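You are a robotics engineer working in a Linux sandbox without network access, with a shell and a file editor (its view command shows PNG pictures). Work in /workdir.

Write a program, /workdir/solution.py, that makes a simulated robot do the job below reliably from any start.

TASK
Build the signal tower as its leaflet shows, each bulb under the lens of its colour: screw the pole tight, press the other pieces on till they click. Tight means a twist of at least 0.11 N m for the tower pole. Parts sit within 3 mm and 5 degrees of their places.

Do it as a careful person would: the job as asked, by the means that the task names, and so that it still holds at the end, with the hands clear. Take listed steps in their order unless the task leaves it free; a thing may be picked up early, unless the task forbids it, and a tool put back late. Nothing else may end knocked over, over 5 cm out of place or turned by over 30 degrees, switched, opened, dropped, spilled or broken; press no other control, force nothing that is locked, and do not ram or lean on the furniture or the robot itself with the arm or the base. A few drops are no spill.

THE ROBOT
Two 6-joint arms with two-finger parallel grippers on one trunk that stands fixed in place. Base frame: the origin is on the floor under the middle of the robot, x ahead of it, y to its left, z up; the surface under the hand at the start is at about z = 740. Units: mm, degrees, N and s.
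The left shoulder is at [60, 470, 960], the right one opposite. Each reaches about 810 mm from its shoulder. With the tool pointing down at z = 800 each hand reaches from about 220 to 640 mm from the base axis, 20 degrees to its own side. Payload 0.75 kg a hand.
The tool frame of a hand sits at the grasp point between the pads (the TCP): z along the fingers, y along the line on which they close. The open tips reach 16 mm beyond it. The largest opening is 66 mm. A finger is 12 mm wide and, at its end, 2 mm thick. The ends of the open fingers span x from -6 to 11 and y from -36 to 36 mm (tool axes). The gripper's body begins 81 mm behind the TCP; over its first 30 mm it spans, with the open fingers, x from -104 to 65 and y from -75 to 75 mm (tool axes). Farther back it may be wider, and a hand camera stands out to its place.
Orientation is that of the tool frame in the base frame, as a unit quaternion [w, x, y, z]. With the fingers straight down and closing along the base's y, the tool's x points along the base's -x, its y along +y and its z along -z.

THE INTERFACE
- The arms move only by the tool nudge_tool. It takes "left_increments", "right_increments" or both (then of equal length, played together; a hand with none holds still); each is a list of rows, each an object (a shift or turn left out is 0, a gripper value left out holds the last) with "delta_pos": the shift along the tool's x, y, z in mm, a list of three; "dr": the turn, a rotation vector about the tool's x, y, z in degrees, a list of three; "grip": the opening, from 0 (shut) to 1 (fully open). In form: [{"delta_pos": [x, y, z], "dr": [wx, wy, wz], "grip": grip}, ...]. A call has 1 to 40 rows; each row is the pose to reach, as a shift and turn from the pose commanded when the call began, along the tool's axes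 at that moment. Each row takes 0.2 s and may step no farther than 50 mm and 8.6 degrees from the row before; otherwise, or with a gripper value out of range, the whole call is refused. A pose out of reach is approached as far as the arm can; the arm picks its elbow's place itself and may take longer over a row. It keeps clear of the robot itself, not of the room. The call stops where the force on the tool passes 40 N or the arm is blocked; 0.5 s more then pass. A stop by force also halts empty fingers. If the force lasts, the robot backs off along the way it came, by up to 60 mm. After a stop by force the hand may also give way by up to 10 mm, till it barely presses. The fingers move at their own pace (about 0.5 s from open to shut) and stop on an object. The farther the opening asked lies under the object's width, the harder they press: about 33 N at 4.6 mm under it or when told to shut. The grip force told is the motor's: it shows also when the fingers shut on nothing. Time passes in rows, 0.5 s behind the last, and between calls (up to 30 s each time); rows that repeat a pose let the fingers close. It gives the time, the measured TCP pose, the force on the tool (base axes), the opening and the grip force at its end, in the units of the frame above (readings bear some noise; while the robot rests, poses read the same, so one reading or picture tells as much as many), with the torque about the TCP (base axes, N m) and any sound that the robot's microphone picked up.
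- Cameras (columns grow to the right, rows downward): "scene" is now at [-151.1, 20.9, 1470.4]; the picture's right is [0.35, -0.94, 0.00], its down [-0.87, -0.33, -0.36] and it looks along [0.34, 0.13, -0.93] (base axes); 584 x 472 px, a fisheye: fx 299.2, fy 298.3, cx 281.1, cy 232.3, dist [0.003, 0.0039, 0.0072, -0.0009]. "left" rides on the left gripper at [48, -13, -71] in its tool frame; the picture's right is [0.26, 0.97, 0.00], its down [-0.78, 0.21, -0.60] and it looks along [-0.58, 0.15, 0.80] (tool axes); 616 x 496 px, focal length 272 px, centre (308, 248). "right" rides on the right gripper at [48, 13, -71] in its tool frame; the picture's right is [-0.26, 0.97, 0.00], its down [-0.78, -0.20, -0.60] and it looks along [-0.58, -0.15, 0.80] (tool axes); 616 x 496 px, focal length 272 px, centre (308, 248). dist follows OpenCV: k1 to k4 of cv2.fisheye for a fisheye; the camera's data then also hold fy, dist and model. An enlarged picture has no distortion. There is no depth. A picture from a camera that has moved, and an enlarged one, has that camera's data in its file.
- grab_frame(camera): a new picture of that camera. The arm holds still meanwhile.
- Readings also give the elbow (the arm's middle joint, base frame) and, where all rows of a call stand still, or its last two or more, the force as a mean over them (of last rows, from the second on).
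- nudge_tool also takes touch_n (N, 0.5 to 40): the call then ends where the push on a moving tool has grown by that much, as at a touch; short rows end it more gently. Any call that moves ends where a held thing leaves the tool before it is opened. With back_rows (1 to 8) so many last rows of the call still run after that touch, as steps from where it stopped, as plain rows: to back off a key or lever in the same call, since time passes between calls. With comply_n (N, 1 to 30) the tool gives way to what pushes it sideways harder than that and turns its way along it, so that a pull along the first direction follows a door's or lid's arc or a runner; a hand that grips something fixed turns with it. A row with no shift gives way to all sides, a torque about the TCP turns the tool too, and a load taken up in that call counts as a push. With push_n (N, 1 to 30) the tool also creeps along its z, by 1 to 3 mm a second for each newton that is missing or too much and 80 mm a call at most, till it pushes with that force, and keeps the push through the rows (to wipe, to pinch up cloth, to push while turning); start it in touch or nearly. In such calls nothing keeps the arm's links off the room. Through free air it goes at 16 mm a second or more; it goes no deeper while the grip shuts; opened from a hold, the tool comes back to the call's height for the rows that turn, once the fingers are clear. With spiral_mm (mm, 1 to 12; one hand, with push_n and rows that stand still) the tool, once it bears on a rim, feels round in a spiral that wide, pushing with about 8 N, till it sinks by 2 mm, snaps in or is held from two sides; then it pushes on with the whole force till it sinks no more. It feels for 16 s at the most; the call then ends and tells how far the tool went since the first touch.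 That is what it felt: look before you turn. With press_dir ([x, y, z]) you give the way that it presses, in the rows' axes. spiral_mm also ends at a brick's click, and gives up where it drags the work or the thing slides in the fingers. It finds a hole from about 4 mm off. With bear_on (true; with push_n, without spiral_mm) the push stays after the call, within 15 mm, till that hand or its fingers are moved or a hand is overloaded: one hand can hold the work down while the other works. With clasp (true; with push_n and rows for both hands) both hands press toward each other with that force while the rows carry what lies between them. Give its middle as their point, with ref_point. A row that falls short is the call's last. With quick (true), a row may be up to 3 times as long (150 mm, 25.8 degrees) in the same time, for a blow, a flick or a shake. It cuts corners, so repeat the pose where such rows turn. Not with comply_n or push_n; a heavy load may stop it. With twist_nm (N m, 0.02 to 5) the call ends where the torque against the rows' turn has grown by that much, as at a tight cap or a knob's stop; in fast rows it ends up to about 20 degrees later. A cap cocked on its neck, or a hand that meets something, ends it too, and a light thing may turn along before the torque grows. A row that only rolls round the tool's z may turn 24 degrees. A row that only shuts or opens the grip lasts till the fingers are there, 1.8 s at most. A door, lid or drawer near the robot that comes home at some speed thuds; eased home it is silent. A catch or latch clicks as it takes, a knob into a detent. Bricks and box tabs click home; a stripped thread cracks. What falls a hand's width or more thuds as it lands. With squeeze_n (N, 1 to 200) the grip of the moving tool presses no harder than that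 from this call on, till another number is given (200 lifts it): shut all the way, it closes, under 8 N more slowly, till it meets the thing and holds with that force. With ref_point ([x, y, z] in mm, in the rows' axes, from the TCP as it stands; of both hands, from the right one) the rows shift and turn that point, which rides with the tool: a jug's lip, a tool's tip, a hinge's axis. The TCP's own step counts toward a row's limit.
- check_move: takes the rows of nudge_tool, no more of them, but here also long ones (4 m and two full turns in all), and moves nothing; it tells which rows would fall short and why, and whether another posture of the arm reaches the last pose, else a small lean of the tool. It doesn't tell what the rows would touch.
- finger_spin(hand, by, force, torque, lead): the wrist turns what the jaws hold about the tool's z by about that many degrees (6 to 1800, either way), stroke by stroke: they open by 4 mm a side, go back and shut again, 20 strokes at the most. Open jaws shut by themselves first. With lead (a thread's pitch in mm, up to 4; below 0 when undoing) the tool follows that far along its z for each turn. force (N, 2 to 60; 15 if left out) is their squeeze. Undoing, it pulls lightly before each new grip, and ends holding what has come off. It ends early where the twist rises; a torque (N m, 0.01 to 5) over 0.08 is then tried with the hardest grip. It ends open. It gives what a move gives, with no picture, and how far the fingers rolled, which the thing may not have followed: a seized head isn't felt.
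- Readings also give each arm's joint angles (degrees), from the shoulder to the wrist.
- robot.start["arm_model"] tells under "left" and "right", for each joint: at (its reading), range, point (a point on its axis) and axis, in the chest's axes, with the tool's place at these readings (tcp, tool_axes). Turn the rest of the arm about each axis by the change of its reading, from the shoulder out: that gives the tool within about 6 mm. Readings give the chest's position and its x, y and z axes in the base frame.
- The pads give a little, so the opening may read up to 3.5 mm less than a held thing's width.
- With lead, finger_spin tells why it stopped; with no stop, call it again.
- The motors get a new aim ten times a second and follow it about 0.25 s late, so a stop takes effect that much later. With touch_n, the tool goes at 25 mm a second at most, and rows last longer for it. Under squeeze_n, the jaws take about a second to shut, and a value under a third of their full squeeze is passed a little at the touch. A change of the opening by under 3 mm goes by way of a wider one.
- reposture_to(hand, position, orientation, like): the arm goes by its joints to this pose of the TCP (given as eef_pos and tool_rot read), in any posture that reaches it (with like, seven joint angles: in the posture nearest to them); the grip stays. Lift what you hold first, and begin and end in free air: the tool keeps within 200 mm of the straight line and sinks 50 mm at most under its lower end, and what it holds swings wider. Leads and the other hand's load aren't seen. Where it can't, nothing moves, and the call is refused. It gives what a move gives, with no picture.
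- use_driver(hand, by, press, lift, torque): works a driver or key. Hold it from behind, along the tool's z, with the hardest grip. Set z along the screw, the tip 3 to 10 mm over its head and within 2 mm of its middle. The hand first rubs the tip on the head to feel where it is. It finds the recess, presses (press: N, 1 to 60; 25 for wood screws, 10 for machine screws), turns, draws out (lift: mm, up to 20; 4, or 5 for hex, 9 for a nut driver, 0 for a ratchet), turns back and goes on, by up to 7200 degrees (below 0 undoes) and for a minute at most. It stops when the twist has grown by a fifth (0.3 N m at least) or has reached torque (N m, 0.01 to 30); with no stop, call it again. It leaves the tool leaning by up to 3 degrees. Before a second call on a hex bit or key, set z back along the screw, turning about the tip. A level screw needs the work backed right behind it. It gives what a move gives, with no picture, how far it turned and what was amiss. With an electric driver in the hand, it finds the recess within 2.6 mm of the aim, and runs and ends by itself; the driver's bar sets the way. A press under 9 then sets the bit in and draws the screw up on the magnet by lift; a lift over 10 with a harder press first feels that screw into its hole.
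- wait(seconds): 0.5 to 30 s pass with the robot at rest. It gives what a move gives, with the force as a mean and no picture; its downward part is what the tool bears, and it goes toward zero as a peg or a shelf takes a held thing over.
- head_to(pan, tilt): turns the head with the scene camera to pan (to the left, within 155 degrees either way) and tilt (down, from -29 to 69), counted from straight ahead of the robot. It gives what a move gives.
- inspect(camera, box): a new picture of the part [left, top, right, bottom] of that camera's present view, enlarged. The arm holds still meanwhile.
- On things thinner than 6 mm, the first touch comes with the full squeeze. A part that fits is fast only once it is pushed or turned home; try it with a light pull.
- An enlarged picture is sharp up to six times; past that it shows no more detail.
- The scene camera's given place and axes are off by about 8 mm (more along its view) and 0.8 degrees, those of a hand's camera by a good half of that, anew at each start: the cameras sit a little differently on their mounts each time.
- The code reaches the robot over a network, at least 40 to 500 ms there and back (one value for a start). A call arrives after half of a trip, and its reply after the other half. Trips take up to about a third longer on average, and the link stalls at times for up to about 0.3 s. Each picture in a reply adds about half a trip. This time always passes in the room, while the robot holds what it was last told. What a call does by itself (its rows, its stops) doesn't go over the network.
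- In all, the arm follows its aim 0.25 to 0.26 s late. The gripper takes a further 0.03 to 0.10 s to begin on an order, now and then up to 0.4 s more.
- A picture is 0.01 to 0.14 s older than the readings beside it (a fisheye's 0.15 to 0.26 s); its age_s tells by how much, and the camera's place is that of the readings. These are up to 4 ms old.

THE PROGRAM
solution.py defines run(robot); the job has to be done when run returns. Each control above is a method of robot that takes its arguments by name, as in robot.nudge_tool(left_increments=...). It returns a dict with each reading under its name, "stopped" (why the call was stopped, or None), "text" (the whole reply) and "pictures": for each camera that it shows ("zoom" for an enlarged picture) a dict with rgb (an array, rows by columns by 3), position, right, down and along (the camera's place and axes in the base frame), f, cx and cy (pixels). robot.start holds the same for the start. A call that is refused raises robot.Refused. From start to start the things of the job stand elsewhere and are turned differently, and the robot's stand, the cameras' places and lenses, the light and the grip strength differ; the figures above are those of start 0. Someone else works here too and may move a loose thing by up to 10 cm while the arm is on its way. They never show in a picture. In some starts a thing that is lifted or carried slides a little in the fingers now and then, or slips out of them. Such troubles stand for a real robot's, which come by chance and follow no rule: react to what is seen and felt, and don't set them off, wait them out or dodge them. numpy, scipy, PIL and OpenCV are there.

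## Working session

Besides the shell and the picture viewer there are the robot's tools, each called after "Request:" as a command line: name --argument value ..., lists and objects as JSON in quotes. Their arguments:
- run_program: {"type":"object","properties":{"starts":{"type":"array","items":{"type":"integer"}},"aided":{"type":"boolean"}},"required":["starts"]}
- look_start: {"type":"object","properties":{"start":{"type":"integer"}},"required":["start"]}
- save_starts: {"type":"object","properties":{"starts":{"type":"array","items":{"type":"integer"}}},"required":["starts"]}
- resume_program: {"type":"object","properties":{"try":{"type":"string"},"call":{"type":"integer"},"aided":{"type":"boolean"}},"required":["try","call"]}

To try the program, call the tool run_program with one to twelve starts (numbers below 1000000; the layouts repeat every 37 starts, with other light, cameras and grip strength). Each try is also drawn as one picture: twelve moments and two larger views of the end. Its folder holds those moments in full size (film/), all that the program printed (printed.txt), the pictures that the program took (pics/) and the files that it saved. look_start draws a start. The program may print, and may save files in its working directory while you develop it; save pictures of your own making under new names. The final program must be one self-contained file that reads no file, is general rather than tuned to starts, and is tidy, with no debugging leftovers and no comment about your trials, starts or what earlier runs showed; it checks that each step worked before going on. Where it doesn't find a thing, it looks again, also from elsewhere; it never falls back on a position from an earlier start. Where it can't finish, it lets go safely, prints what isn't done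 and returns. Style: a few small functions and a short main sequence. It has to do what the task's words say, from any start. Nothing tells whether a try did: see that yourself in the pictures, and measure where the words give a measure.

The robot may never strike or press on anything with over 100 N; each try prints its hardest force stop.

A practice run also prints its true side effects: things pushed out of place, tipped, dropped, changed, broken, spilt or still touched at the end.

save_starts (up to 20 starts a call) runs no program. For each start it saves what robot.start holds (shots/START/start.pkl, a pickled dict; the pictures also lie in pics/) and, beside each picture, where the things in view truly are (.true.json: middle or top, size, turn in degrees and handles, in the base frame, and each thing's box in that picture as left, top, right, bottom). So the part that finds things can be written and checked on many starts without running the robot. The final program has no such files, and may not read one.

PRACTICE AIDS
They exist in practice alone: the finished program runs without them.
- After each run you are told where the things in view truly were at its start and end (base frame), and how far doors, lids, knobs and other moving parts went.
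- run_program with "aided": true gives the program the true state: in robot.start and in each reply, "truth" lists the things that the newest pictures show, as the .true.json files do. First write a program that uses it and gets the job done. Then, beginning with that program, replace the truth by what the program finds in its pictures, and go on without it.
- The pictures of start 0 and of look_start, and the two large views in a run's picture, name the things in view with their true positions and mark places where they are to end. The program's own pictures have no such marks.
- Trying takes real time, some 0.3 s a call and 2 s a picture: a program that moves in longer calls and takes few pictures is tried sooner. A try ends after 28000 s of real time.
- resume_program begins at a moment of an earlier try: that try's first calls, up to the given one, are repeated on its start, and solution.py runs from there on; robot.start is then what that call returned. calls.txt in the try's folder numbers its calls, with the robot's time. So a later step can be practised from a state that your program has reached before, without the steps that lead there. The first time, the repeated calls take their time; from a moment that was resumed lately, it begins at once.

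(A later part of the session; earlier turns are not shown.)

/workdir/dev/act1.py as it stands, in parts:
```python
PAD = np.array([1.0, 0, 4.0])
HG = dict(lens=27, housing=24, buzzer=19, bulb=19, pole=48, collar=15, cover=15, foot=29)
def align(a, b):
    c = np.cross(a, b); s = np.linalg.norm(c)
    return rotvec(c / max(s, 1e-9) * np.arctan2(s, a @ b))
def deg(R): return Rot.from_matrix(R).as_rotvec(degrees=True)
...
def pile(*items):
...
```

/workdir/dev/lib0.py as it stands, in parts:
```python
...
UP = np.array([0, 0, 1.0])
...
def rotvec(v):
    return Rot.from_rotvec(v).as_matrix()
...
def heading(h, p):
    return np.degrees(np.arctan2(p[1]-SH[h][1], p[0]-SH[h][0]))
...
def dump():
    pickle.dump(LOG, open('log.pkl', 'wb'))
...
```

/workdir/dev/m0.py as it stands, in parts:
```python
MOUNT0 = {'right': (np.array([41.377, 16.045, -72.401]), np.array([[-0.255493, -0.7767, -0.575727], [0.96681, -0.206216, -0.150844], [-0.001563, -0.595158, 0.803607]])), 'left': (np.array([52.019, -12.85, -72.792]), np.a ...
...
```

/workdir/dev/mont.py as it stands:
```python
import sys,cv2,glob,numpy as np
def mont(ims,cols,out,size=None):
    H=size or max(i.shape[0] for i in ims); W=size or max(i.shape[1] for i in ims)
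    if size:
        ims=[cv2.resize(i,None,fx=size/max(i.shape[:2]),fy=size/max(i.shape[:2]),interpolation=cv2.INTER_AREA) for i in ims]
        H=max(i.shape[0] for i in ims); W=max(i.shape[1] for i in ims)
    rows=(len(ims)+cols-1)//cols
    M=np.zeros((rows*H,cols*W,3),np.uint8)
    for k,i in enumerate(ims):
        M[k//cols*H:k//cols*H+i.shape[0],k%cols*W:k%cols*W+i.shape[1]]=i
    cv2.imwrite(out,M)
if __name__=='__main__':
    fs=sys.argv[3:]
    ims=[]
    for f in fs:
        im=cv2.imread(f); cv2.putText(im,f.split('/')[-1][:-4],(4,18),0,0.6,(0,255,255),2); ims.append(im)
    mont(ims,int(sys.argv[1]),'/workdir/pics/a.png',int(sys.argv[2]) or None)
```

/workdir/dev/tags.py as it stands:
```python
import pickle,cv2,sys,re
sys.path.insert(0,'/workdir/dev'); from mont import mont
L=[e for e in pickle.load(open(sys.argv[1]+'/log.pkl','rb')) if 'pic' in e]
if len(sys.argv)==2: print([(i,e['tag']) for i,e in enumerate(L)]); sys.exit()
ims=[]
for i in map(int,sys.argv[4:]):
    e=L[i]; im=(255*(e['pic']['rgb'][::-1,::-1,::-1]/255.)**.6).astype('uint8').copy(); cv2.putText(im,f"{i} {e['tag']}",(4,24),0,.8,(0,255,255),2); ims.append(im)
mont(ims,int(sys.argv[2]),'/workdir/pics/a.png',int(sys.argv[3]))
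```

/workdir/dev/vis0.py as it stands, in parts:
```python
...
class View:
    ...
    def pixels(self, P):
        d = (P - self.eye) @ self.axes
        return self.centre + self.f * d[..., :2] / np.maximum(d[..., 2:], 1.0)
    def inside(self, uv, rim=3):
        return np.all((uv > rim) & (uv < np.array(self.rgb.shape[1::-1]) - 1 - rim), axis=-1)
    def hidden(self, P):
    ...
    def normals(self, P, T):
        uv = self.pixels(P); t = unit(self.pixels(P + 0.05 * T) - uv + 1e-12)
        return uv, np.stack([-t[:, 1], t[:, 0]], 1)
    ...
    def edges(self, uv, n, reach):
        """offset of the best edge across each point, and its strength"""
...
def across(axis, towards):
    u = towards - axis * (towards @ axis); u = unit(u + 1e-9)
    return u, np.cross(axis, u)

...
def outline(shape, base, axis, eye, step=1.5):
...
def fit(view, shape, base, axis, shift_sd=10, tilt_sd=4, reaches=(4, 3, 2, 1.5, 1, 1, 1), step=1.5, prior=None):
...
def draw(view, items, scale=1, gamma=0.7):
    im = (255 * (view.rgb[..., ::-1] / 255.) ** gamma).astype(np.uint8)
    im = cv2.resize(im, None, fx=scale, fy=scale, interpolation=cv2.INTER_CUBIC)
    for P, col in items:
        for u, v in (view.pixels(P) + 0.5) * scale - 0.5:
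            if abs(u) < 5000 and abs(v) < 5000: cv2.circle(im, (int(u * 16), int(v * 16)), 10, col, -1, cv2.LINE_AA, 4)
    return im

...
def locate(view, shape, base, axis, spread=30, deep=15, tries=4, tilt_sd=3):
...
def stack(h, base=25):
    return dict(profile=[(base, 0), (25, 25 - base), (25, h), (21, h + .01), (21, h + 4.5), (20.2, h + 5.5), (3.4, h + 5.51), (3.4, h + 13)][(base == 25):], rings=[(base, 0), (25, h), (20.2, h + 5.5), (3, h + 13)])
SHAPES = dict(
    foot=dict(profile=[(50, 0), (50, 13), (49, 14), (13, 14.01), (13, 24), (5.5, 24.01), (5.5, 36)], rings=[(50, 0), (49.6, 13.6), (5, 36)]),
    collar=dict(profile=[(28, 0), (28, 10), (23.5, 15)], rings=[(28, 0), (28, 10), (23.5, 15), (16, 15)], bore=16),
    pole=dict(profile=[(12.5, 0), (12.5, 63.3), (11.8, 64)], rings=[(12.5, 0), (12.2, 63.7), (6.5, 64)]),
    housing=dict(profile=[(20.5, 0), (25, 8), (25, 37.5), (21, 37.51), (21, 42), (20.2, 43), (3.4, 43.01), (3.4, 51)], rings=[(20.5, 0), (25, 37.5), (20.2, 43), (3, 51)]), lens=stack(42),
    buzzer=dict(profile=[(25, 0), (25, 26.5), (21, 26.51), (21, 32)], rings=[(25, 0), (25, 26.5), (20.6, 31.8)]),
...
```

```bash
cd /workdir && python3 - <<'E'
import pickle,numpy as np
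np.set_printoptions(suppress=True,linewidth=220,precision=2)
parts=['tower foot','foot collar','tower pole','terminal housing','green bulb','amber bulb','red bulb','green lens','amber lens','red lens','tower buzzer','top cover']
for n in range(37):
    s=pickle.load(open(f'shots/{n}/start.pkl','rb')); T=pickle.load(open(f'shots/{n}/T.pkl','rb'))
    P={k:np.array(T[k]['centre'][:2]) for k in parts if k in T}
    l=T.get('signal tower leaflet'); c=np.array(l['centre']) if l else np.zeros(3)
    near=sorted((round(c[0]-p[0]),round(p[1]-c[1])) for k,p in P.items() if abs(p[1]-c[1])<290)[:2] if l else None
    others=[(k,T[k]['centre'][:2]) for k in T if k not in parts and 'leaflet' not in k]
    dm=min([(int(np.linalg.norm(np.array(o[1])-p)),o[0]) for o in others for p in P.values()] or [(0,'')])
    print(n,len(P),s['chest position'],'leaf',c[:2],l and l['yaw'],'foot',P.get('tower foot'),near,dm)
E
```

```text
0 12 [-0.1, -0.2, 960.1] leaf [ 690. -135.] -91.0 foot [430. -75.] [(212, -120), (214, 209)] (334, 'clamp plate')
1 12 [0.1, 0.2, 960.0] leaf [0. 0.] None foot [580.  25.] None (0, '')
2 12 [0.0, 0.0, 959.9] leaf [729.  66.] -92.0 foot [430.  75.] [(145, 276), (181, 76)] (0, '')
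3 12 [-0.2, -0.1, 960.0] leaf [728.  36.] -95.0 foot [480. -75.] [(173, -7), (177, 68)] (0, '')
4 12 [-0.1, 0.1, 960.1] leaf [ 712. -121.] -91.0 foot [430. -75.] [(209, -69), (232, 210)] (0, '')
5 12 [0.1, -0.0, 960.0] leaf [762.  24.] -96.0 foot [480.  25.] [(242, 136), (267, 246)] (0, '')
6 12 [0.0, 0.1, 960.2] leaf [0. 0.] None foot [430. -75.] None (0, '')
7 12 [-0.0, 0.1, 959.9] leaf [702. 157.] -97.0 foot [430.  75.] [(172, -26), (196, 126)] (282, 'clamp plate')
8 12 [0.0, 0.1, 960.3] leaf [0. 0.] None foot [ 480. -125.] None (0, '')
9 12 [-0.0, -0.1, 960.0] leaf [0. 0.] None foot [530. -75.] None (0, '')
10 12 [0.1, -0.1, 960.2] leaf [0. 0.] None foot [480. -25.] None (0, '')
11 12 [-0.0, -0.1, 960.2] leaf [0. 0.] None foot [ 480. -125.] None (0, '')
12 12 [-0.0, -0.0, 960.1] leaf [654. 121.] -91.0 foot [480.  75.] [(-41, -256), (82, -268)] (0, '')
13 11 [-0.2, 0.1, 960.0] leaf [0. 0.] None foot [530.  25.] None (0, '')
14 12 [-0.2, -0.0, 960.1] leaf [733. -60.] -95.0 foot [480. -75.] [(111, -247), (190, -141)] (0, '')
15 12 [0.0, -0.2, 959.9] leaf [0. 0.] None foot [530. -25.] None (0, '')
16 11 [0.1, 0.1, 960.0] leaf [0. 0.] None foot [530.  25.] None (0, '')
17 12 [0.0, 0.1, 959.8] leaf [774. -22.] -100.0 foot [480.  25.] [(180, 45), (203, -89)] (0, '')
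18 12 [-0.1, -0.0, 959.9] leaf [0. 0.] None foot [ 480. -125.] None (0, '')
19 12 [0.0, -0.2, 960.1] leaf [752. -64.] -89.0 foot [480. -75.] [(151, -231), (166, -53)] (0, '')
20 12 [0.1, 0.1, 960.0] leaf [0. 0.] None foot [ 530. -175.] None (0, '')
21 12 [-0.0, -0.1, 960.2] leaf [0. 0.] None foot [480. -25.] None (0, '')
22 11 [-0.1, -0.1, 960.1] leaf [779. -90.] -91.0 foot [480. -75.] [(133, -57), (233, -213)] (0, '')
23 12 [-0.1, -0.2, 959.9] leaf [717.   5.] -91.0 foot [430.  25.] [(172, 84), (221, -163)] (0, '')
24 12 [0.0, -0.0, 960.1] leaf [0. 0.] None foot [480. -25.] None (0, '')
25 12 [0.1, 0.0, 959.9] leaf [0. 0.] None foot [480. -75.] None (0, '')
26 12 [0.0, 0.1, 960.1] leaf [0. 0.] None foot [480.  25.] None (0, '')
27 12 [0.0, -0.0, 960.0] leaf [0. 0.] None foot [480. -25.] None (0, '')
28 12 [0.1, -0.0, 959.9] leaf [0. 0.] None foot [430.  25.] None (262, 'clamp plate')
29 12 [0.2, -0.1, 960.0] leaf [762. 170.] -88.0 foot [480.  75.] [(217, 190), (282, -95)] (235, 'clamp plate')
30 12 [0.1, 0.1, 959.8] leaf [722.  11.] -91.0 foot [430. -25.] [(179, -99), (223, -230)] (0, '')
31 12 [0.1, -0.0, 960.0] leaf [0. 0.] None foot [480. -25.] None (0, '')
32 12 [0.2, 0.0, 959.9] leaf [0. 0.] None foot [480. -75.] None (0, '')
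33 12 [0.1, -0.0, 959.9] leaf [732.  45.] -78.0 foot [430.  25.] [(187, 13), (207, 153)] (207, 'clamp plate')
34 12 [0.0, -0.0, 960.1] leaf [0. 0.] None foot [480. -25.] None (0, '')
35 12 [0.3, 0.3, 960.0] leaf [709. 111.] -87.0 foot [480.  25.] [(161, 226), (210, 54)] (0, '')
36 12 [-0.1, -0.0, 959.9] leaf [0. 0.] None foot [530.  75.] None (0, '')
```

```bash
cd /workdir && python3 dev/tags.py runs/018_start0 3 616 8 22 46 57 83 85
```

```text
(no output)
```

View /workdir/pics/a.png

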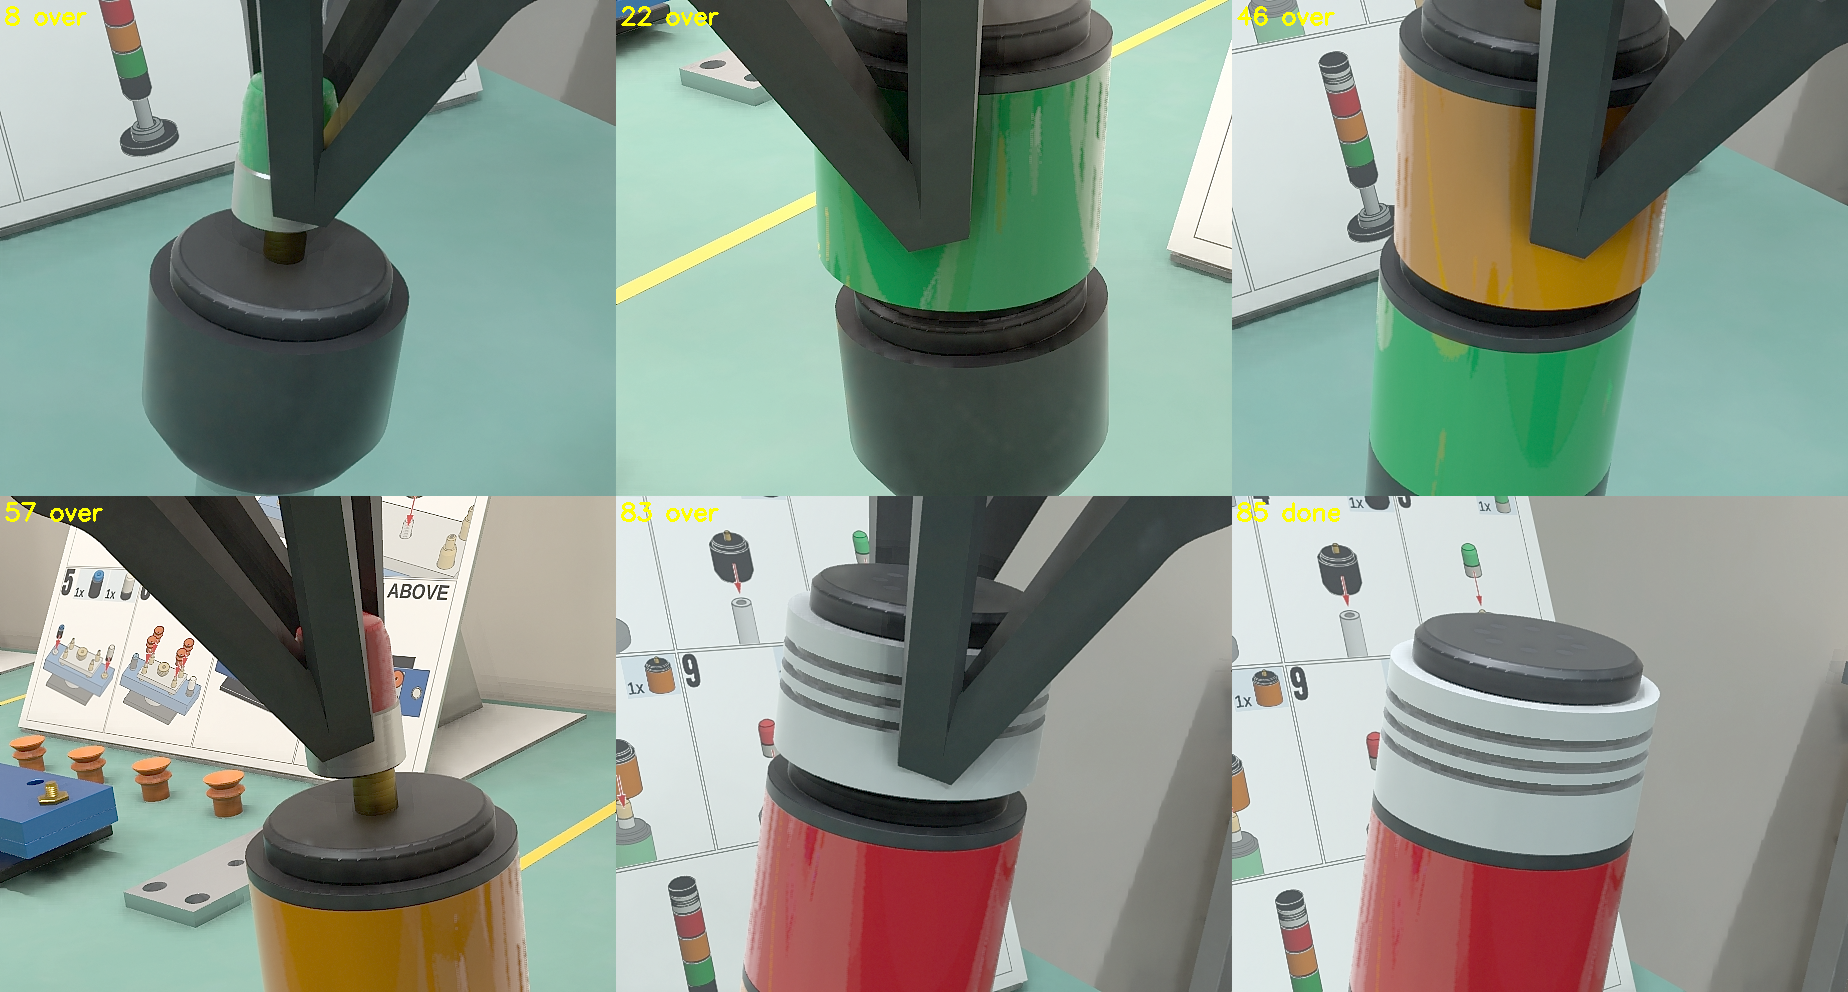

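```bash
mkdir -p /workdir/dev && cd /workdir && cat > dev/bundle.py <<'E'
import sys; sys.path.insert(0,'/workdir/dev')
exec(open('/workdir/dev/lib0.py').read()); exec(open('/workdir/dev/vis0.py').read()); exec(open('/workdir/dev/act1.py').read()); exec(open('/workdir/dev/m0.py').read())
from mont import mont
PAR=dict(band=37,sr=21,sc=4.5,st=19.5,pr=3.5,pc=8,pt=2.5, hb=20.5,hz=8, s1=12,s2=13.5,s3=16,s4=17.5,s5=20,s6=21.5,
  bz=10,br=8.4,bw=22,bs=7,bt=26,bm=4,bn=27.5, cz=10,cr=23.5,cb=16, vz=12, vr=15, vh=14.7, ph=6.5,pe=11.8,pz=63.3, fr=49,fz=13, ur=4.2, hs=36, ls=40, zs=26)
def shapes(p):
    e=.01
    def top(h): return [(25,h),(p['sr'],h+e),(p['sr'],h+p['sc']),(p['st'],h+6)]
    def pin(h): return [(p['pr'],h+6+e),(p['pr'],h+6+p['pc']),(p['pt'],h+15)]
    S={}
    h=p['ls']; S['lens']=dict(profile=[(25,0)]+top(h)+pin(h),rings=[(25,0),(25,p['band']),(25,h),(p['sr'],h+p['sc']),(p['st'],h+6),(p['pr'],h+6),(p['pt'],h+15)])
    h=p['hs']; S['housing']=dict(profile=[(p['hb'],0),(25,p['hz'])]+top(h)+pin(h),rings=[(p['hb'],0),(25,p['hz']),(25,h),(p['sr'],h+p['sc']),(p['st'],h+6),(p['pr'],h+6),(p['pt'],h+15)])
    h=p['zs']; S['buzzer']=dict(profile=[(25,0)]+top(h),rings=[(25,0),(25,h),(p['sr'],h),(p['sr'],h+p['sc']),(p['st'],h+6)]+[(25,p['s%d'%k]) for k in range(1,7)])
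    S['bulb']=dict(profile=[(9,0),(9,p['bz']),(p['br'],p['bz']+e),(p['br'],p['bw']),(p['bs'],p['bt']),(p['bm'],p['bn']),(.1,28)],rings=[(9,0),(9,p['bz']),(p['br'],p['bw']),(p['bs'],p['bt'])])
    S['collar']=dict(profile=[(28,0),(28,p['cz']),(p['cr'],15)],rings=[(28,0),(28,p['cz']),(p['cr'],15),(p['cb'],15)],bore=p['cb'])
    S['cover']=dict(profile=[(25,0),(25,p['vz']),(p['vr'],p['vh']),(.1,16)],rings=[(25,0),(25,p['vz'])])
    S['pole']=dict(profile=[(12.5,0),(12.5,p['pz']),(p['pe'],64)],rings=[(12.5,0),(12.5,p['pz']),(p['pe'],64),(p['ph'],64)])
    S['foot']=dict(profile=[(50,0),(50,p['fz']),(p['fr'],14),(13,14+e),(13,24),(5,24+e),(5,35),(p['ur'],36)],rings=[(50,0),(50,p['fz']),(p['fr'],14),(p['ur'],36)])
    return S
def load(run): return [e for e in pickle.load(open(f'/workdir/runs/{run}_start0/log.pkl','rb')) if 'pic' in e]
def true_pose(e,name):
    t={t['name']:t for t in e['truth']}[name]; return np.r_[t['centre'][:2],t['foot_top_z'][0]]
def view_of(e):
    h=e['cam']; V=View(e['pic'],MOUNT0[h],e['arms'][h]['w']); return V,e['arms'][h]['p'],e['arms'][h]['R']
if __name__=='__main__':
    S=shapes(PAR); obs=[]; ims=[]
    L6,L18=load('006'),load('018')
    todo=[(L6[i],L6[i]['tag'][:-5],None) for i in (11,14,17,20,23,29,32,35,38)]
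    todo+=[(L18[13],'terminal housing',None),(L18[13],'green bulb',None),(L18[26],'green lens',None),(L18[37],'amber bulb',None),(L18[48],'amber lens',None),(L18[74],'red lens',None),(L18[85],'tower buzzer',None)]
    for e,name,_ in todo:
        kind=name.split()[-1]; V,p,R=view_of(e); V.rgb=V.rgb
        b,a=R.T@(true_pose(e,name)-p),R.T@UP
        small=dict(e['pic']); k=3; small['rgb']=cv2.resize(small['rgb'],None,fx=1/k,fy=1/k,interpolation=cv2.INTER_AREA); small['f']/=k; small['cx']=(small['cx']+.5)/k-.5; small['cy']=(small['cy']+.5)/k-.5
        b,a,sc,sd=locate(View(small,MOUNT0[e['cam']],e['arms'][e['cam']]['w']),S[kind],b,a,25,15)
        b,a,sc,sd=fit(V,S[kind],b,a,reaches=(6,4,3,2,2,2),step=.7)
        print(name,round(sc,2),V.f); obs.append((e,kind,b,a))
        ims.append(draw(V,[(outline(S[kind],b,a,V.eye,1)[0],(0,0,255))])[::-1,::-1])
    pickle.dump(obs,open('/workdir/dev/obs.pkl','wb')); mont(ims,4,'/workdir/pics/a.png',480)
E
python3 dev/bundle.py
```

```text
tower foot 0.64 750.5
foot collar 0.47 750.5
tower pole 0.59 750.5
tower buzzer 0.6 750.5
red lens 0.65 750.5
terminal housing 0.57 750.5
top cover 0.8 750.5
amber bulb 0.37 1688.7
green lens 0.63 750.5
terminal housing 0.54 1350.9
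green bulb 0.42 1350.9
green lens 0.65 1350.9
amber bulb 0.48 1350.9
amber lens 0.65 1350.9
red lens 0.64 1350.9
tower buzzer 0.47 1350.9
```

View /workdir/pics/a.png

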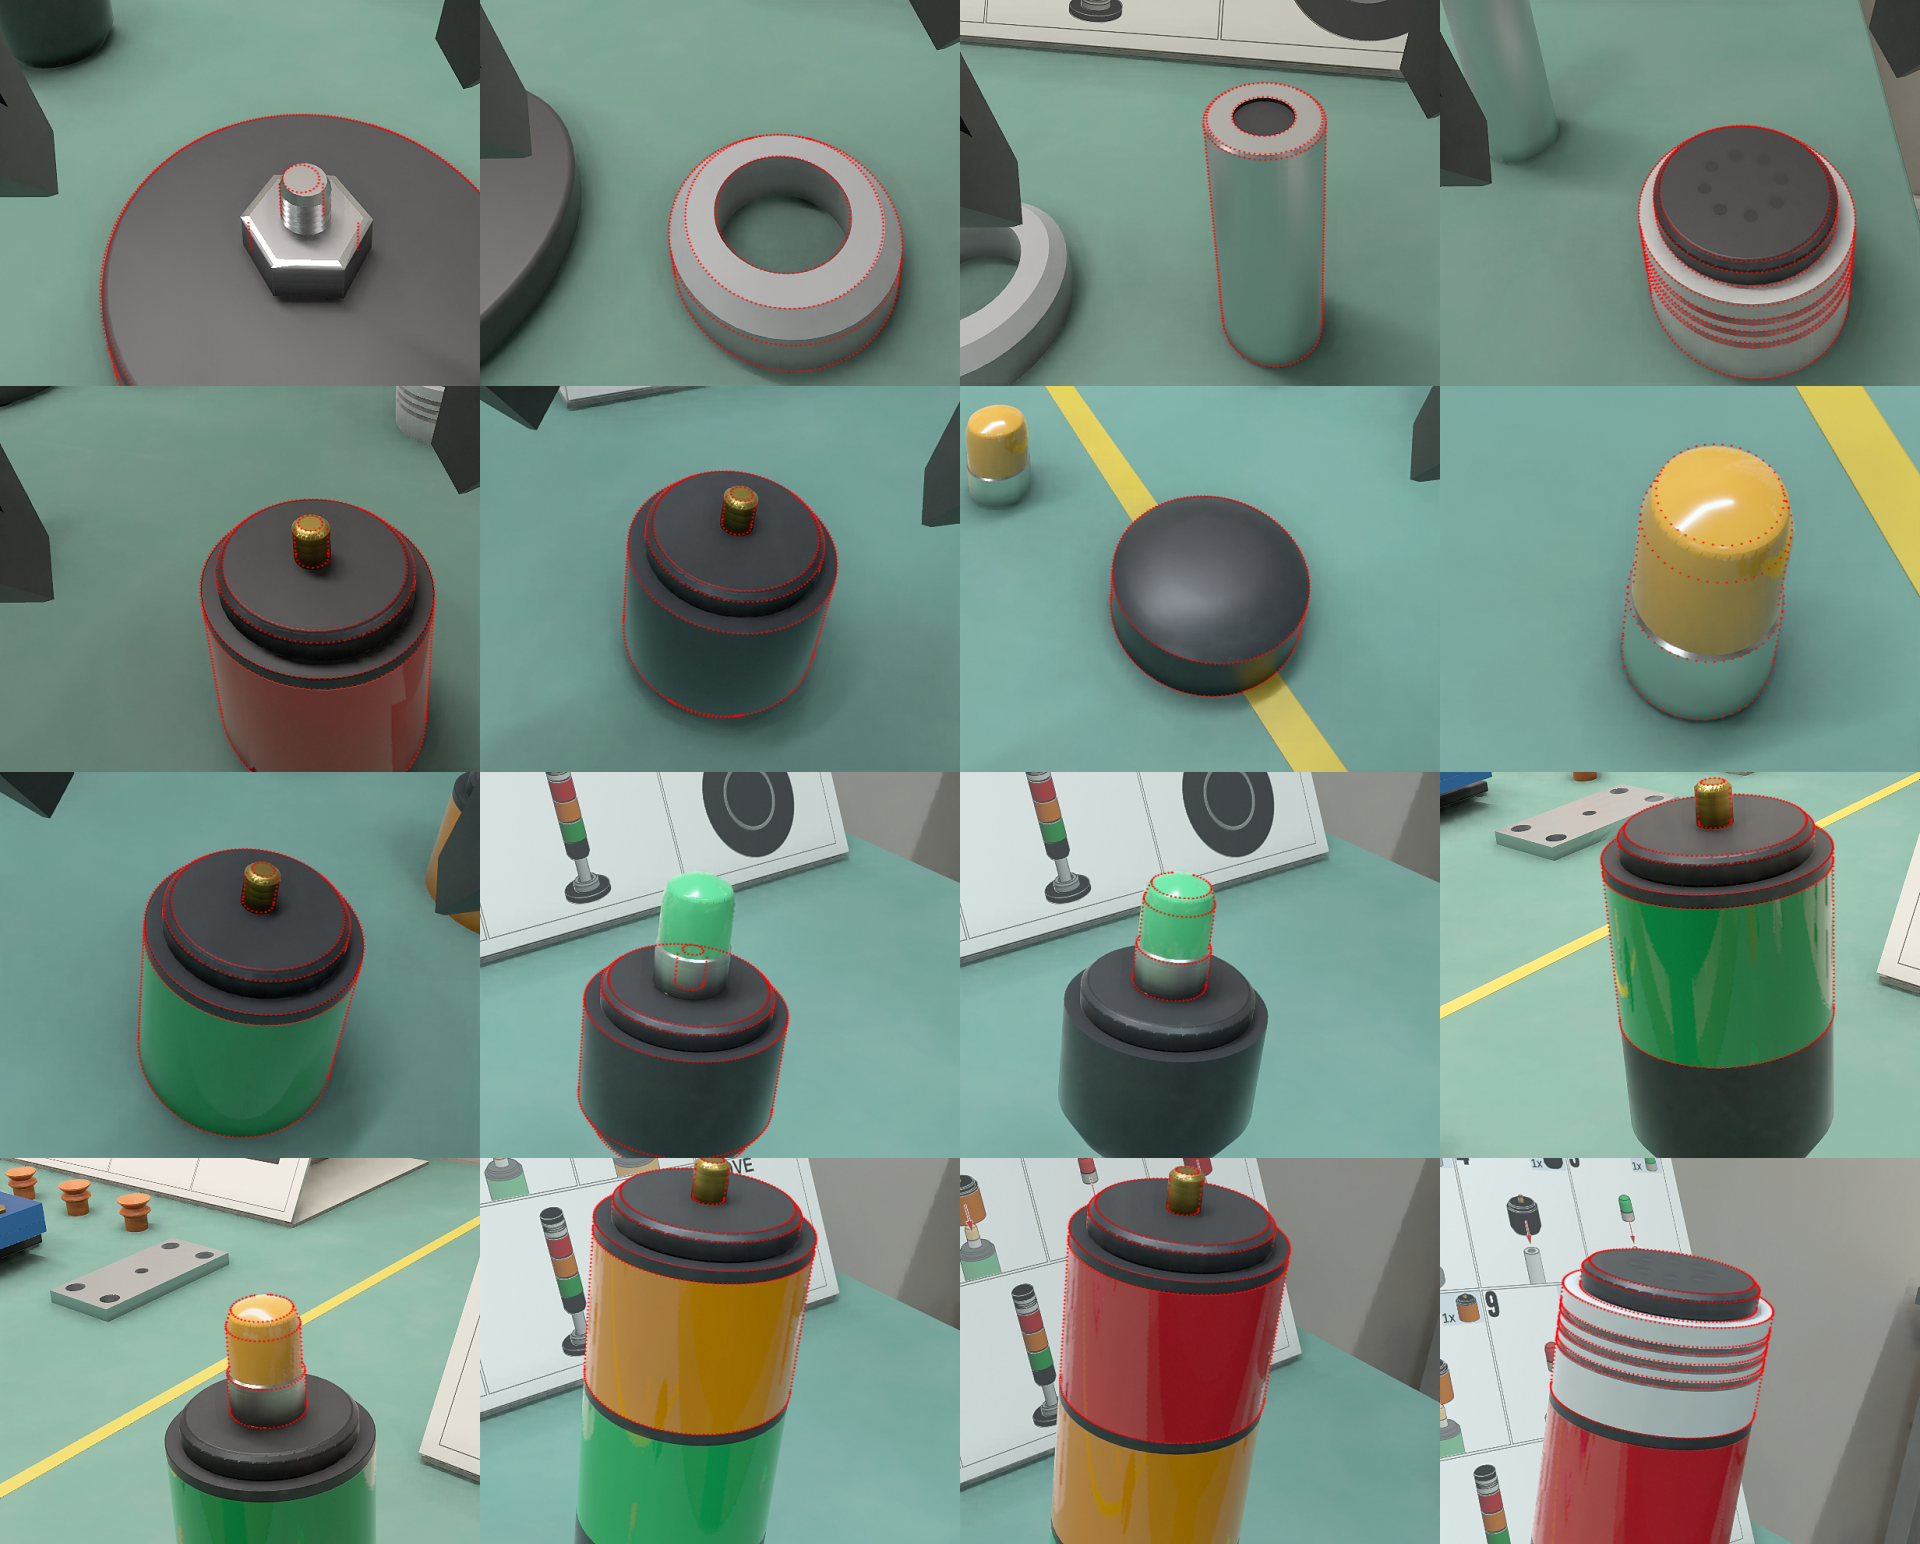

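```bash
cd /workdir && cat > dev/bundle2.py <<'E'
exec(open('/workdir/dev/bundle.py').read().split("if __name__")[0])
from scipy.spatial import cKDTree
obs=pickle.load(open('/workdir/dev/obs.pkl','rb'))
obs=[[view_of(e)[0],k,b,a] for e,k,b,a in obs]
PAR.update(cz=9,cr=23,cb=15.5,pr=3.8,pt=2.8,ph=6,hb=17,bw=21,br=8.3,bs=7.3,bt=25.5,bm=4.5,bn=27.3,ur=4.7)
keys=[k for k in PAR if k not in ('hs','ls','zs')]
for it,reach in enumerate((4,3,3,2,2,2,1.5,1.5)):
    S=shapes(PAR); H=np.eye(len(keys))*3.; g=np.zeros(len(keys)); 
    for o in obs:
        V,kind,b,a=o; b,a,sc,sd=fit(V,S[kind],b,a,reaches=(reach,reach),step=.7); o[2:]=b,a
        P,T=outline(S[kind],b,a,V.eye,.7); uv,n=V.normals(P,T); ok=V.inside(uv)&~V.hidden(P); P,uv,n=P[ok],uv[ok],n[ok]
        d,w=V.edges(uv,n,reach); w=w**2/(1+(d/reach)**2)**2*.2
        u,v=across(a,V.eye-b); moves=[np.broadcast_to(e,P.shape) for e in np.eye(3)]+[np.cross(e,P-b)*np.radians(1) for e in (u,v)]
        Jp=np.stack([((V.pixels(P+.01*m)-uv)*n).sum(1)/.01 for m in moves],1); Jq=np.zeros((len(P),len(keys)))
        for j,k in enumerate(keys):
            S2=shapes({**PAR,k:PAR[k]+.002})[kind]
            if S2==S[kind]: continue
            P2=outline(S2,b,a,V.eye,.7)[0]; dist,i=cKDTree(P2).query(P)
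            Jq[:,j]=np.where(dist<.006,((V.pixels(P2[i])-uv)*n).sum(1)/.002,0)
        A=Jp.T@(Jp*w[:,None])+np.eye(5)*1e-3; B=Jp.T@(Jq*w[:,None]); Jr=Jq-Jp@np.linalg.solve(A,B)
        H+=Jr.T@(Jr*w[:,None]); g+=Jr.T@(w*d)
    x=np.linalg.solve(H,g)
    for k,dx in zip(keys,x): PAR[k]+=dx
sd=np.sqrt(np.diag(np.linalg.inv(H)))
print(', '.join(f'{k}={PAR[k]:.2f}±{s:.2f}' for k,s in zip(keys,sd)))
S=shapes(PAR); ims=[]
for V,kind,b,a in obs:
    if kind in ('bulb','housing','collar'):
        P=outline(S[kind],b,a,V.eye,1)[0]; uv=V.pixels(P); c=uv.mean(0); r=int(np.ptp(uv,axis=0).max()*.6); im=draw(V,[(P,(0,0,255))],2); c=(c*2).astype(int); r*=2
        ims.append(im[max(0,c[1]-r):c[1]+r,max(0,c[0]-r):c[0]+r][::-1,::-1])
mont(ims,3,'/workdir/pics/a.png',560)
E
python3 dev/bundle2.py
```

```text
band=37.12±0.03, sr=21.01±0.02, sc=4.74±0.03, st=19.61±0.03, pr=3.95±0.03, pc=8.00±0.58, pt=2.96±0.08, hb=17.23±0.52, hz=7.91±0.17, s1=11.07±0.05, s2=13.00±0.05, s3=15.07±0.05, s4=17.00±0.05, s5=19.06±0.05, s6=20.99±0.05, bz=10.13±0.12, br=8.57±0.05, bw=20.90±0.26, bs=7.53±0.06, bt=25.18±0.17, bm=4.12±0.47, bn=27.15±0.45, cz=10.97±0.08, cr=24.01±0.05, cb=16.56±0.04, vz=11.93±0.16, vr=15.00±0.58, vh=14.70±0.58, ph=6.35±0.07, pe=11.98±0.07, pz=63.49±0.10, fr=49.30±0.09, fz=12.47±0.27, ur=4.99±0.08
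```

View /workdir/pics/a.png

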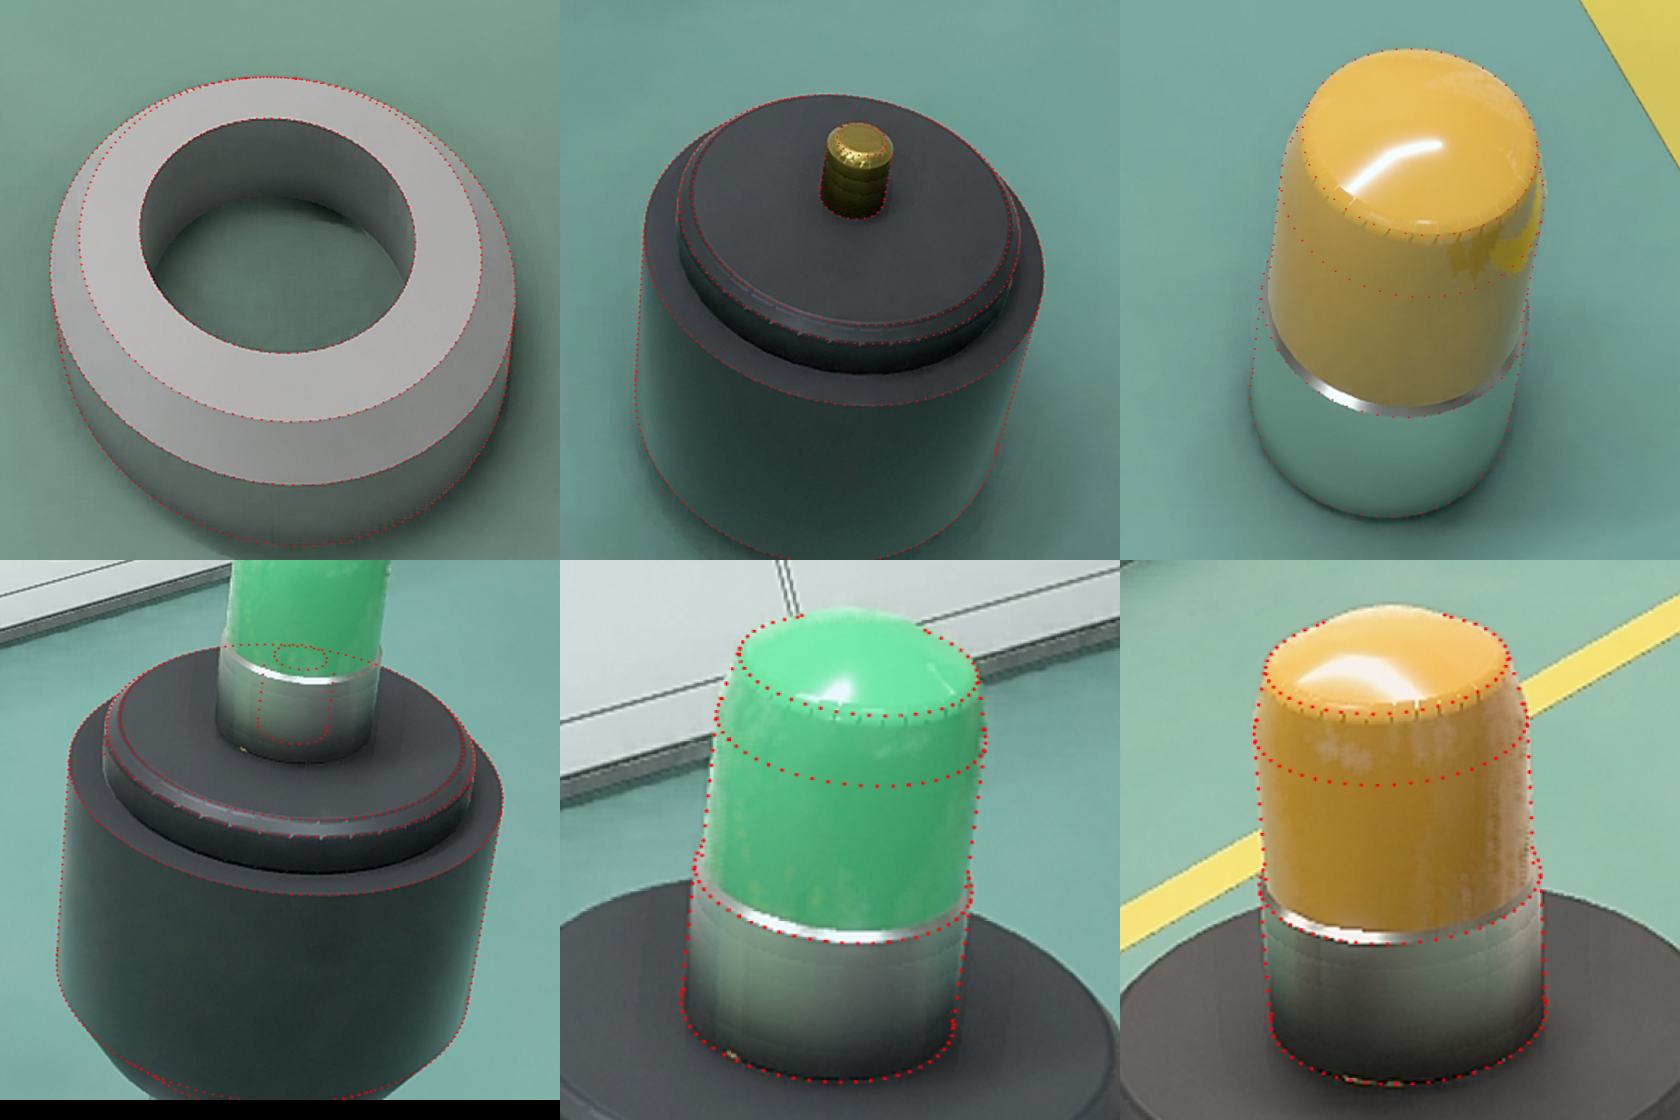

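```bash
cd /workdir && cat > dev/hov.py <<'E'
exec(open('/workdir/dev/bundle.py').read().split("if __name__")[0])
PAR.update(band=37,sr=21,sc=4.8,st=19.7,pr=4,pc=8,pt=3,hb=17,hz=8,s1=11,s2=13,s3=15,s4=17,s5=19,s6=21,bz=10.2,br=8.5,bw=21,bs=7.5,bt=25,bm=4,bn=27,cz=11,cr=24,cb=16.5,vz=12,ph=6.35,pe=12,pz=63.5,fr=49.3,fz=13,ur=5)
SHAPES.update(shapes(PAR)); SHAPES['bulb']['rings']=[(9,0),(8.8,10.2),(7.5,25)]
L=load('018'); st=[('foot',0),('pole',24),('housing',74)]; ims=[]
for name,seat in (('green bulb',116),('green lens',110),('amber bulb',156),('amber lens',150),('red bulb',196),('red lens',190),('tower buzzer',230)):
    kind=name.split()[-1]; T=pile(*st); T['rings']=[r for r in T['rings'] if r[1]>60]
    for k in range(3):
        e=[e for e in L if e['tag']==f'{name} hover{k}'][0]; V,p,R=view_of(e); tr_={t['name']:t for t in e['truth']}
        hb,ha,hs,hsd=locate(V,SHAPES[kind],PAD-R.T@UP*HG[kind],R.T@UP,6,6)
        V.bodies=[(SHAPES[kind],hb,ha)]
        b,a,sc,sd=locate(V,T,R.T@(np.array([391,-14,740.])-p),R.T@UP,20,15)
        E=align(R@a,UP); H=SHAPES[kind]['profile'][-1][1]
        off=E@R@(hb+ha*H/2-b); t=tr_[name]; ref=[tr_[n] for n in ('red lens','amber lens','green lens','terminal housing') if n in tr_ and tr_[n]['centre'][2]>800 and n!=name][0]
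        true=np.array(t['centre'])-np.r_[ref['centre'][:2],740]; Z=rotvec(-np.radians(heading(e['cam'],[391,-14]))*UP)
        print(name,k,e['cam'][0],'sc',hs.round(2),sc.round(2),'err(rad,tan,z)',(Z@(off-true)).round(1),'true',(Z@true).round(1),'tilt',np.degrees(np.arccos(ha@a)).round(1),t['tilt'],'E',deg(E).round(1),'hb',(hb+ha*HG[kind]).round(1),'sd',hsd[[0,2,3,4]].round(1),sd[3:].round(1))
        if k==2: ims.append(draw(V,[(outline(SHAPES[kind],hb,ha,V.eye)[0],(0,255,255)),(outline(T,b,a,V.eye)[0],(0,0,255))])[::-1,::-1])
    st.append((kind,seat))
mont(ims[:6],3,'/workdir/pics/a.png')
E
python3 dev/hov.py
```

```text
green bulb 0 r sc 0.56 0.59 err(rad,tan,z) [ 2.5 -1.4  2.3] true [ -5.4   2.3 155. ] tilt 2.2 2 E [-2.6 -1.7  0. ] hb [ 0.2 -0.1 -0.6] sd [0.7 1.4 1.5 1.9] [0.6 0.5]
green bulb 1 r sc 0.47 0.48 err(rad,tan,z) [ 0.1 -0.9  2.7] true [  0.   0. 139.] tilt 1.3 2 E [-1.1 -1.8  0. ] hb [ 0.6  0.  -1.1] sd [0.8 1.7 1.9 2.1] [1.  0.8]
green bulb 2 r sc 0.4 0.46 err(rad,tan,z) [ 2.  -2.4  0.6] true [  2.  -1. 138.] tilt 1.9 2 E [-1.3 -1.6  0. ] hb [-1.2 -0.7  1.4] sd [0.9 1.7 2.4 2.1] [1.1 0.8]
green lens 0 l sc 0.64 0.6 err(rad,tan,z) [ 0.3 -0.3  1.3] true [ -0.3   1.4 198. ] tilt 0.5 1 E [-0.7  0.6  0. ] hb [0.3 0.1 1.8] sd [0.2 0.2 0.3 0.3] [0.6 0.6]
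green lens 1 l sc 0.64 0.65 err(rad,tan,z) [ 0.9 -1.3  1.8] true [ -2.5   1.7 154. ] tilt 4.4 4 E [-0.1  0.5  0. ] hb [0.4 0.1 1.8] sd [0.2 0.2 0.3 0.3] [0.3 0.5]
green lens 2 l sc 0.64 0.66 err(rad,tan,z) [ 0.2 -0.6 -0.7] true [  0.   0. 149.] tilt 4.8 4 E [-0.2  0.6  0. ] hb [0.4 0.1 1.8] sd [0.2 0.2 0.3 0.3] [0.3 0.5]
amber bulb 0 l sc 0.69 0.61 err(rad,tan,z) [-0.7  0.3  1.4] true [ -1.7   1.1 200. ] tilt 0.3 0 E [-1.   0.6  0. ] hb [ 0.9 -0.   3.9] sd [0.7 1.3 1.2 1.6] [0.2 0.3]
amber bulb 1 l sc 0.67 0.61 err(rad,tan,z) [-0.6 -0.3  1.7] true [ -2.2   0.3 181. ] tilt 0.2 0 E [-1.   0.7  0. ] hb [0.8 0.  4.2] sd [0.8 1.4 1.2 1.7] [0.2 0.2]
amber bulb 2 l sc 0.6 0.61 err(rad,tan,z) [0.6 0.6 0. ] true [ -0.6  -0.8 176. ] tilt 1.4 0 E [-0.6  2.   0. ] hb [0.3 0.  4.8] sd [0.9 1.4 1.7 1.8] [0.2 0.2]
amber lens 0 r sc 0.72 0.4 err(rad,tan,z) [ 6.2 -4.8  3.4] true [ -8.5   4.9 231. ] tilt 4.6 2 E [-2.2 -0.1  0. ] hb [-0.6 -0.2  2.1] sd [0.1 0.2 0.3 0.2] [0.4 0.5]
amber lens 1 r sc 0.49 0.49 err(rad,tan,z) [  4.9  -3.8 -17.8] true [ -2.6   1.8 196. ] tilt 4.5 2 E [-2.5  0.5  0. ] hb [-1.5 -0.8  2.5] sd [0.2 0.3 0.4 0.6] [0.4 0.4]
amber lens 2 r sc 0.5 0.54 err(rad,tan,z) [-1.5 -0.5  4.8] true [ -1.4   0.2 185. ] tilt 0.4 2 E [-0.8 -2.8  0. ] hb [0.2 0.3 1.8] sd [0.1 0.2 0.3 0.3] [0.4 0.4]
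red bulb 0 l sc 0.65 0.65 err(rad,tan,z) [ 0.4 -0.2  1. ] true [ -3.6   3.6 238. ] tilt 0.8 0 E [-0.9  0.6  0. ] hb [0.9 0.1 2.1] sd [0.7 1.3 1.5 1.7] [0.2 0.2]
red bulb 1 l sc 0.67 0.66 err(rad,tan,z) [-0.6  0.6  0.7] true [ -2.8  -0.5 219. ] tilt 1.2 0 E [-1.5  0.5  0. ] hb [1.  0.1 2. ] sd [0.7 1.2 1.4 1.6] [0.2 0.2]
red bulb 2 l sc 0.68 0.67 err(rad,tan,z) [-1.1 -0.3  0.5] true [ -2.2   0.3 219. ] tilt 1.3 1 E [-1.6  0.6  0. ] hb [0.9 0.1 2.2] sd [0.7 1.2 1.3 1.6] [0.2 0.2]
red lens 0 r sc 0.69 0.45 err(rad,tan,z) [ -1.7  -0.8 -10.1] true [  0.   0. 258.] tilt 3.3 3 E [-1.3  0.   0. ] hb [-0.4 -0.1  0.3] sd [0.1 0.2 0.3 0.2] [0.3 0.3]
red lens 1 r sc 0.7 0.42 err(rad,tan,z) [ 3.  -7.3 28.7] true [ -1.8   2.4 235. ] tilt 4.1 2 E [-0.9 -1.4  0. ] hb [-0.4 -0.1  0.3] sd [0.1 0.2 0.3 0.2] [0.3 0.3]
red lens 2 r sc 0.56 0.39 err(rad,tan,z) [ 4.  -6.6  2.6] true [  0.8   0.6 222. ] tilt 5.0 2 E [-1.3 -0.3  0. ] hb [-0.9 -0.6  0.9] sd [0.2 0.3 0.4 0.5] [0.2 0.3]
tower buzzer 0 r sc 0.66 0.39 err(rad,tan,z) [ 2.1 -5.7  6.7] true [ -1.2   1.6 254. ] tilt 4.6 3 E [-1.2 -0.5  0. ] hb [ 1.1 -0.   1.4] sd [0.1 0.2 0.4 0.3] [0.2 0.2]
tower buzzer 1 r sc 0.63 0.41 err(rad,tan,z) [ 4.6 -5.4 -0.6] true [  0.4   2.8 258. ] tilt 4.5 1 E [-2.1 -0.1  0. ] hb [ 1.1 -0.1  1.7] sd [0.1 0.3 0.5 0.4] [0.2 0.2]
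tower buzzer 2 r sc 0.6 0.35 err(rad,tan,z) [ -8.8   3.7 -24.4] true [  0.8   0.6 252. ] tilt 4.1 1 E [-1.5  0.6  0. ] hb [ 0.9 -0.4  2.3] sd [0.1 0.3 0.5 0.4] [0.4 0.4]
```

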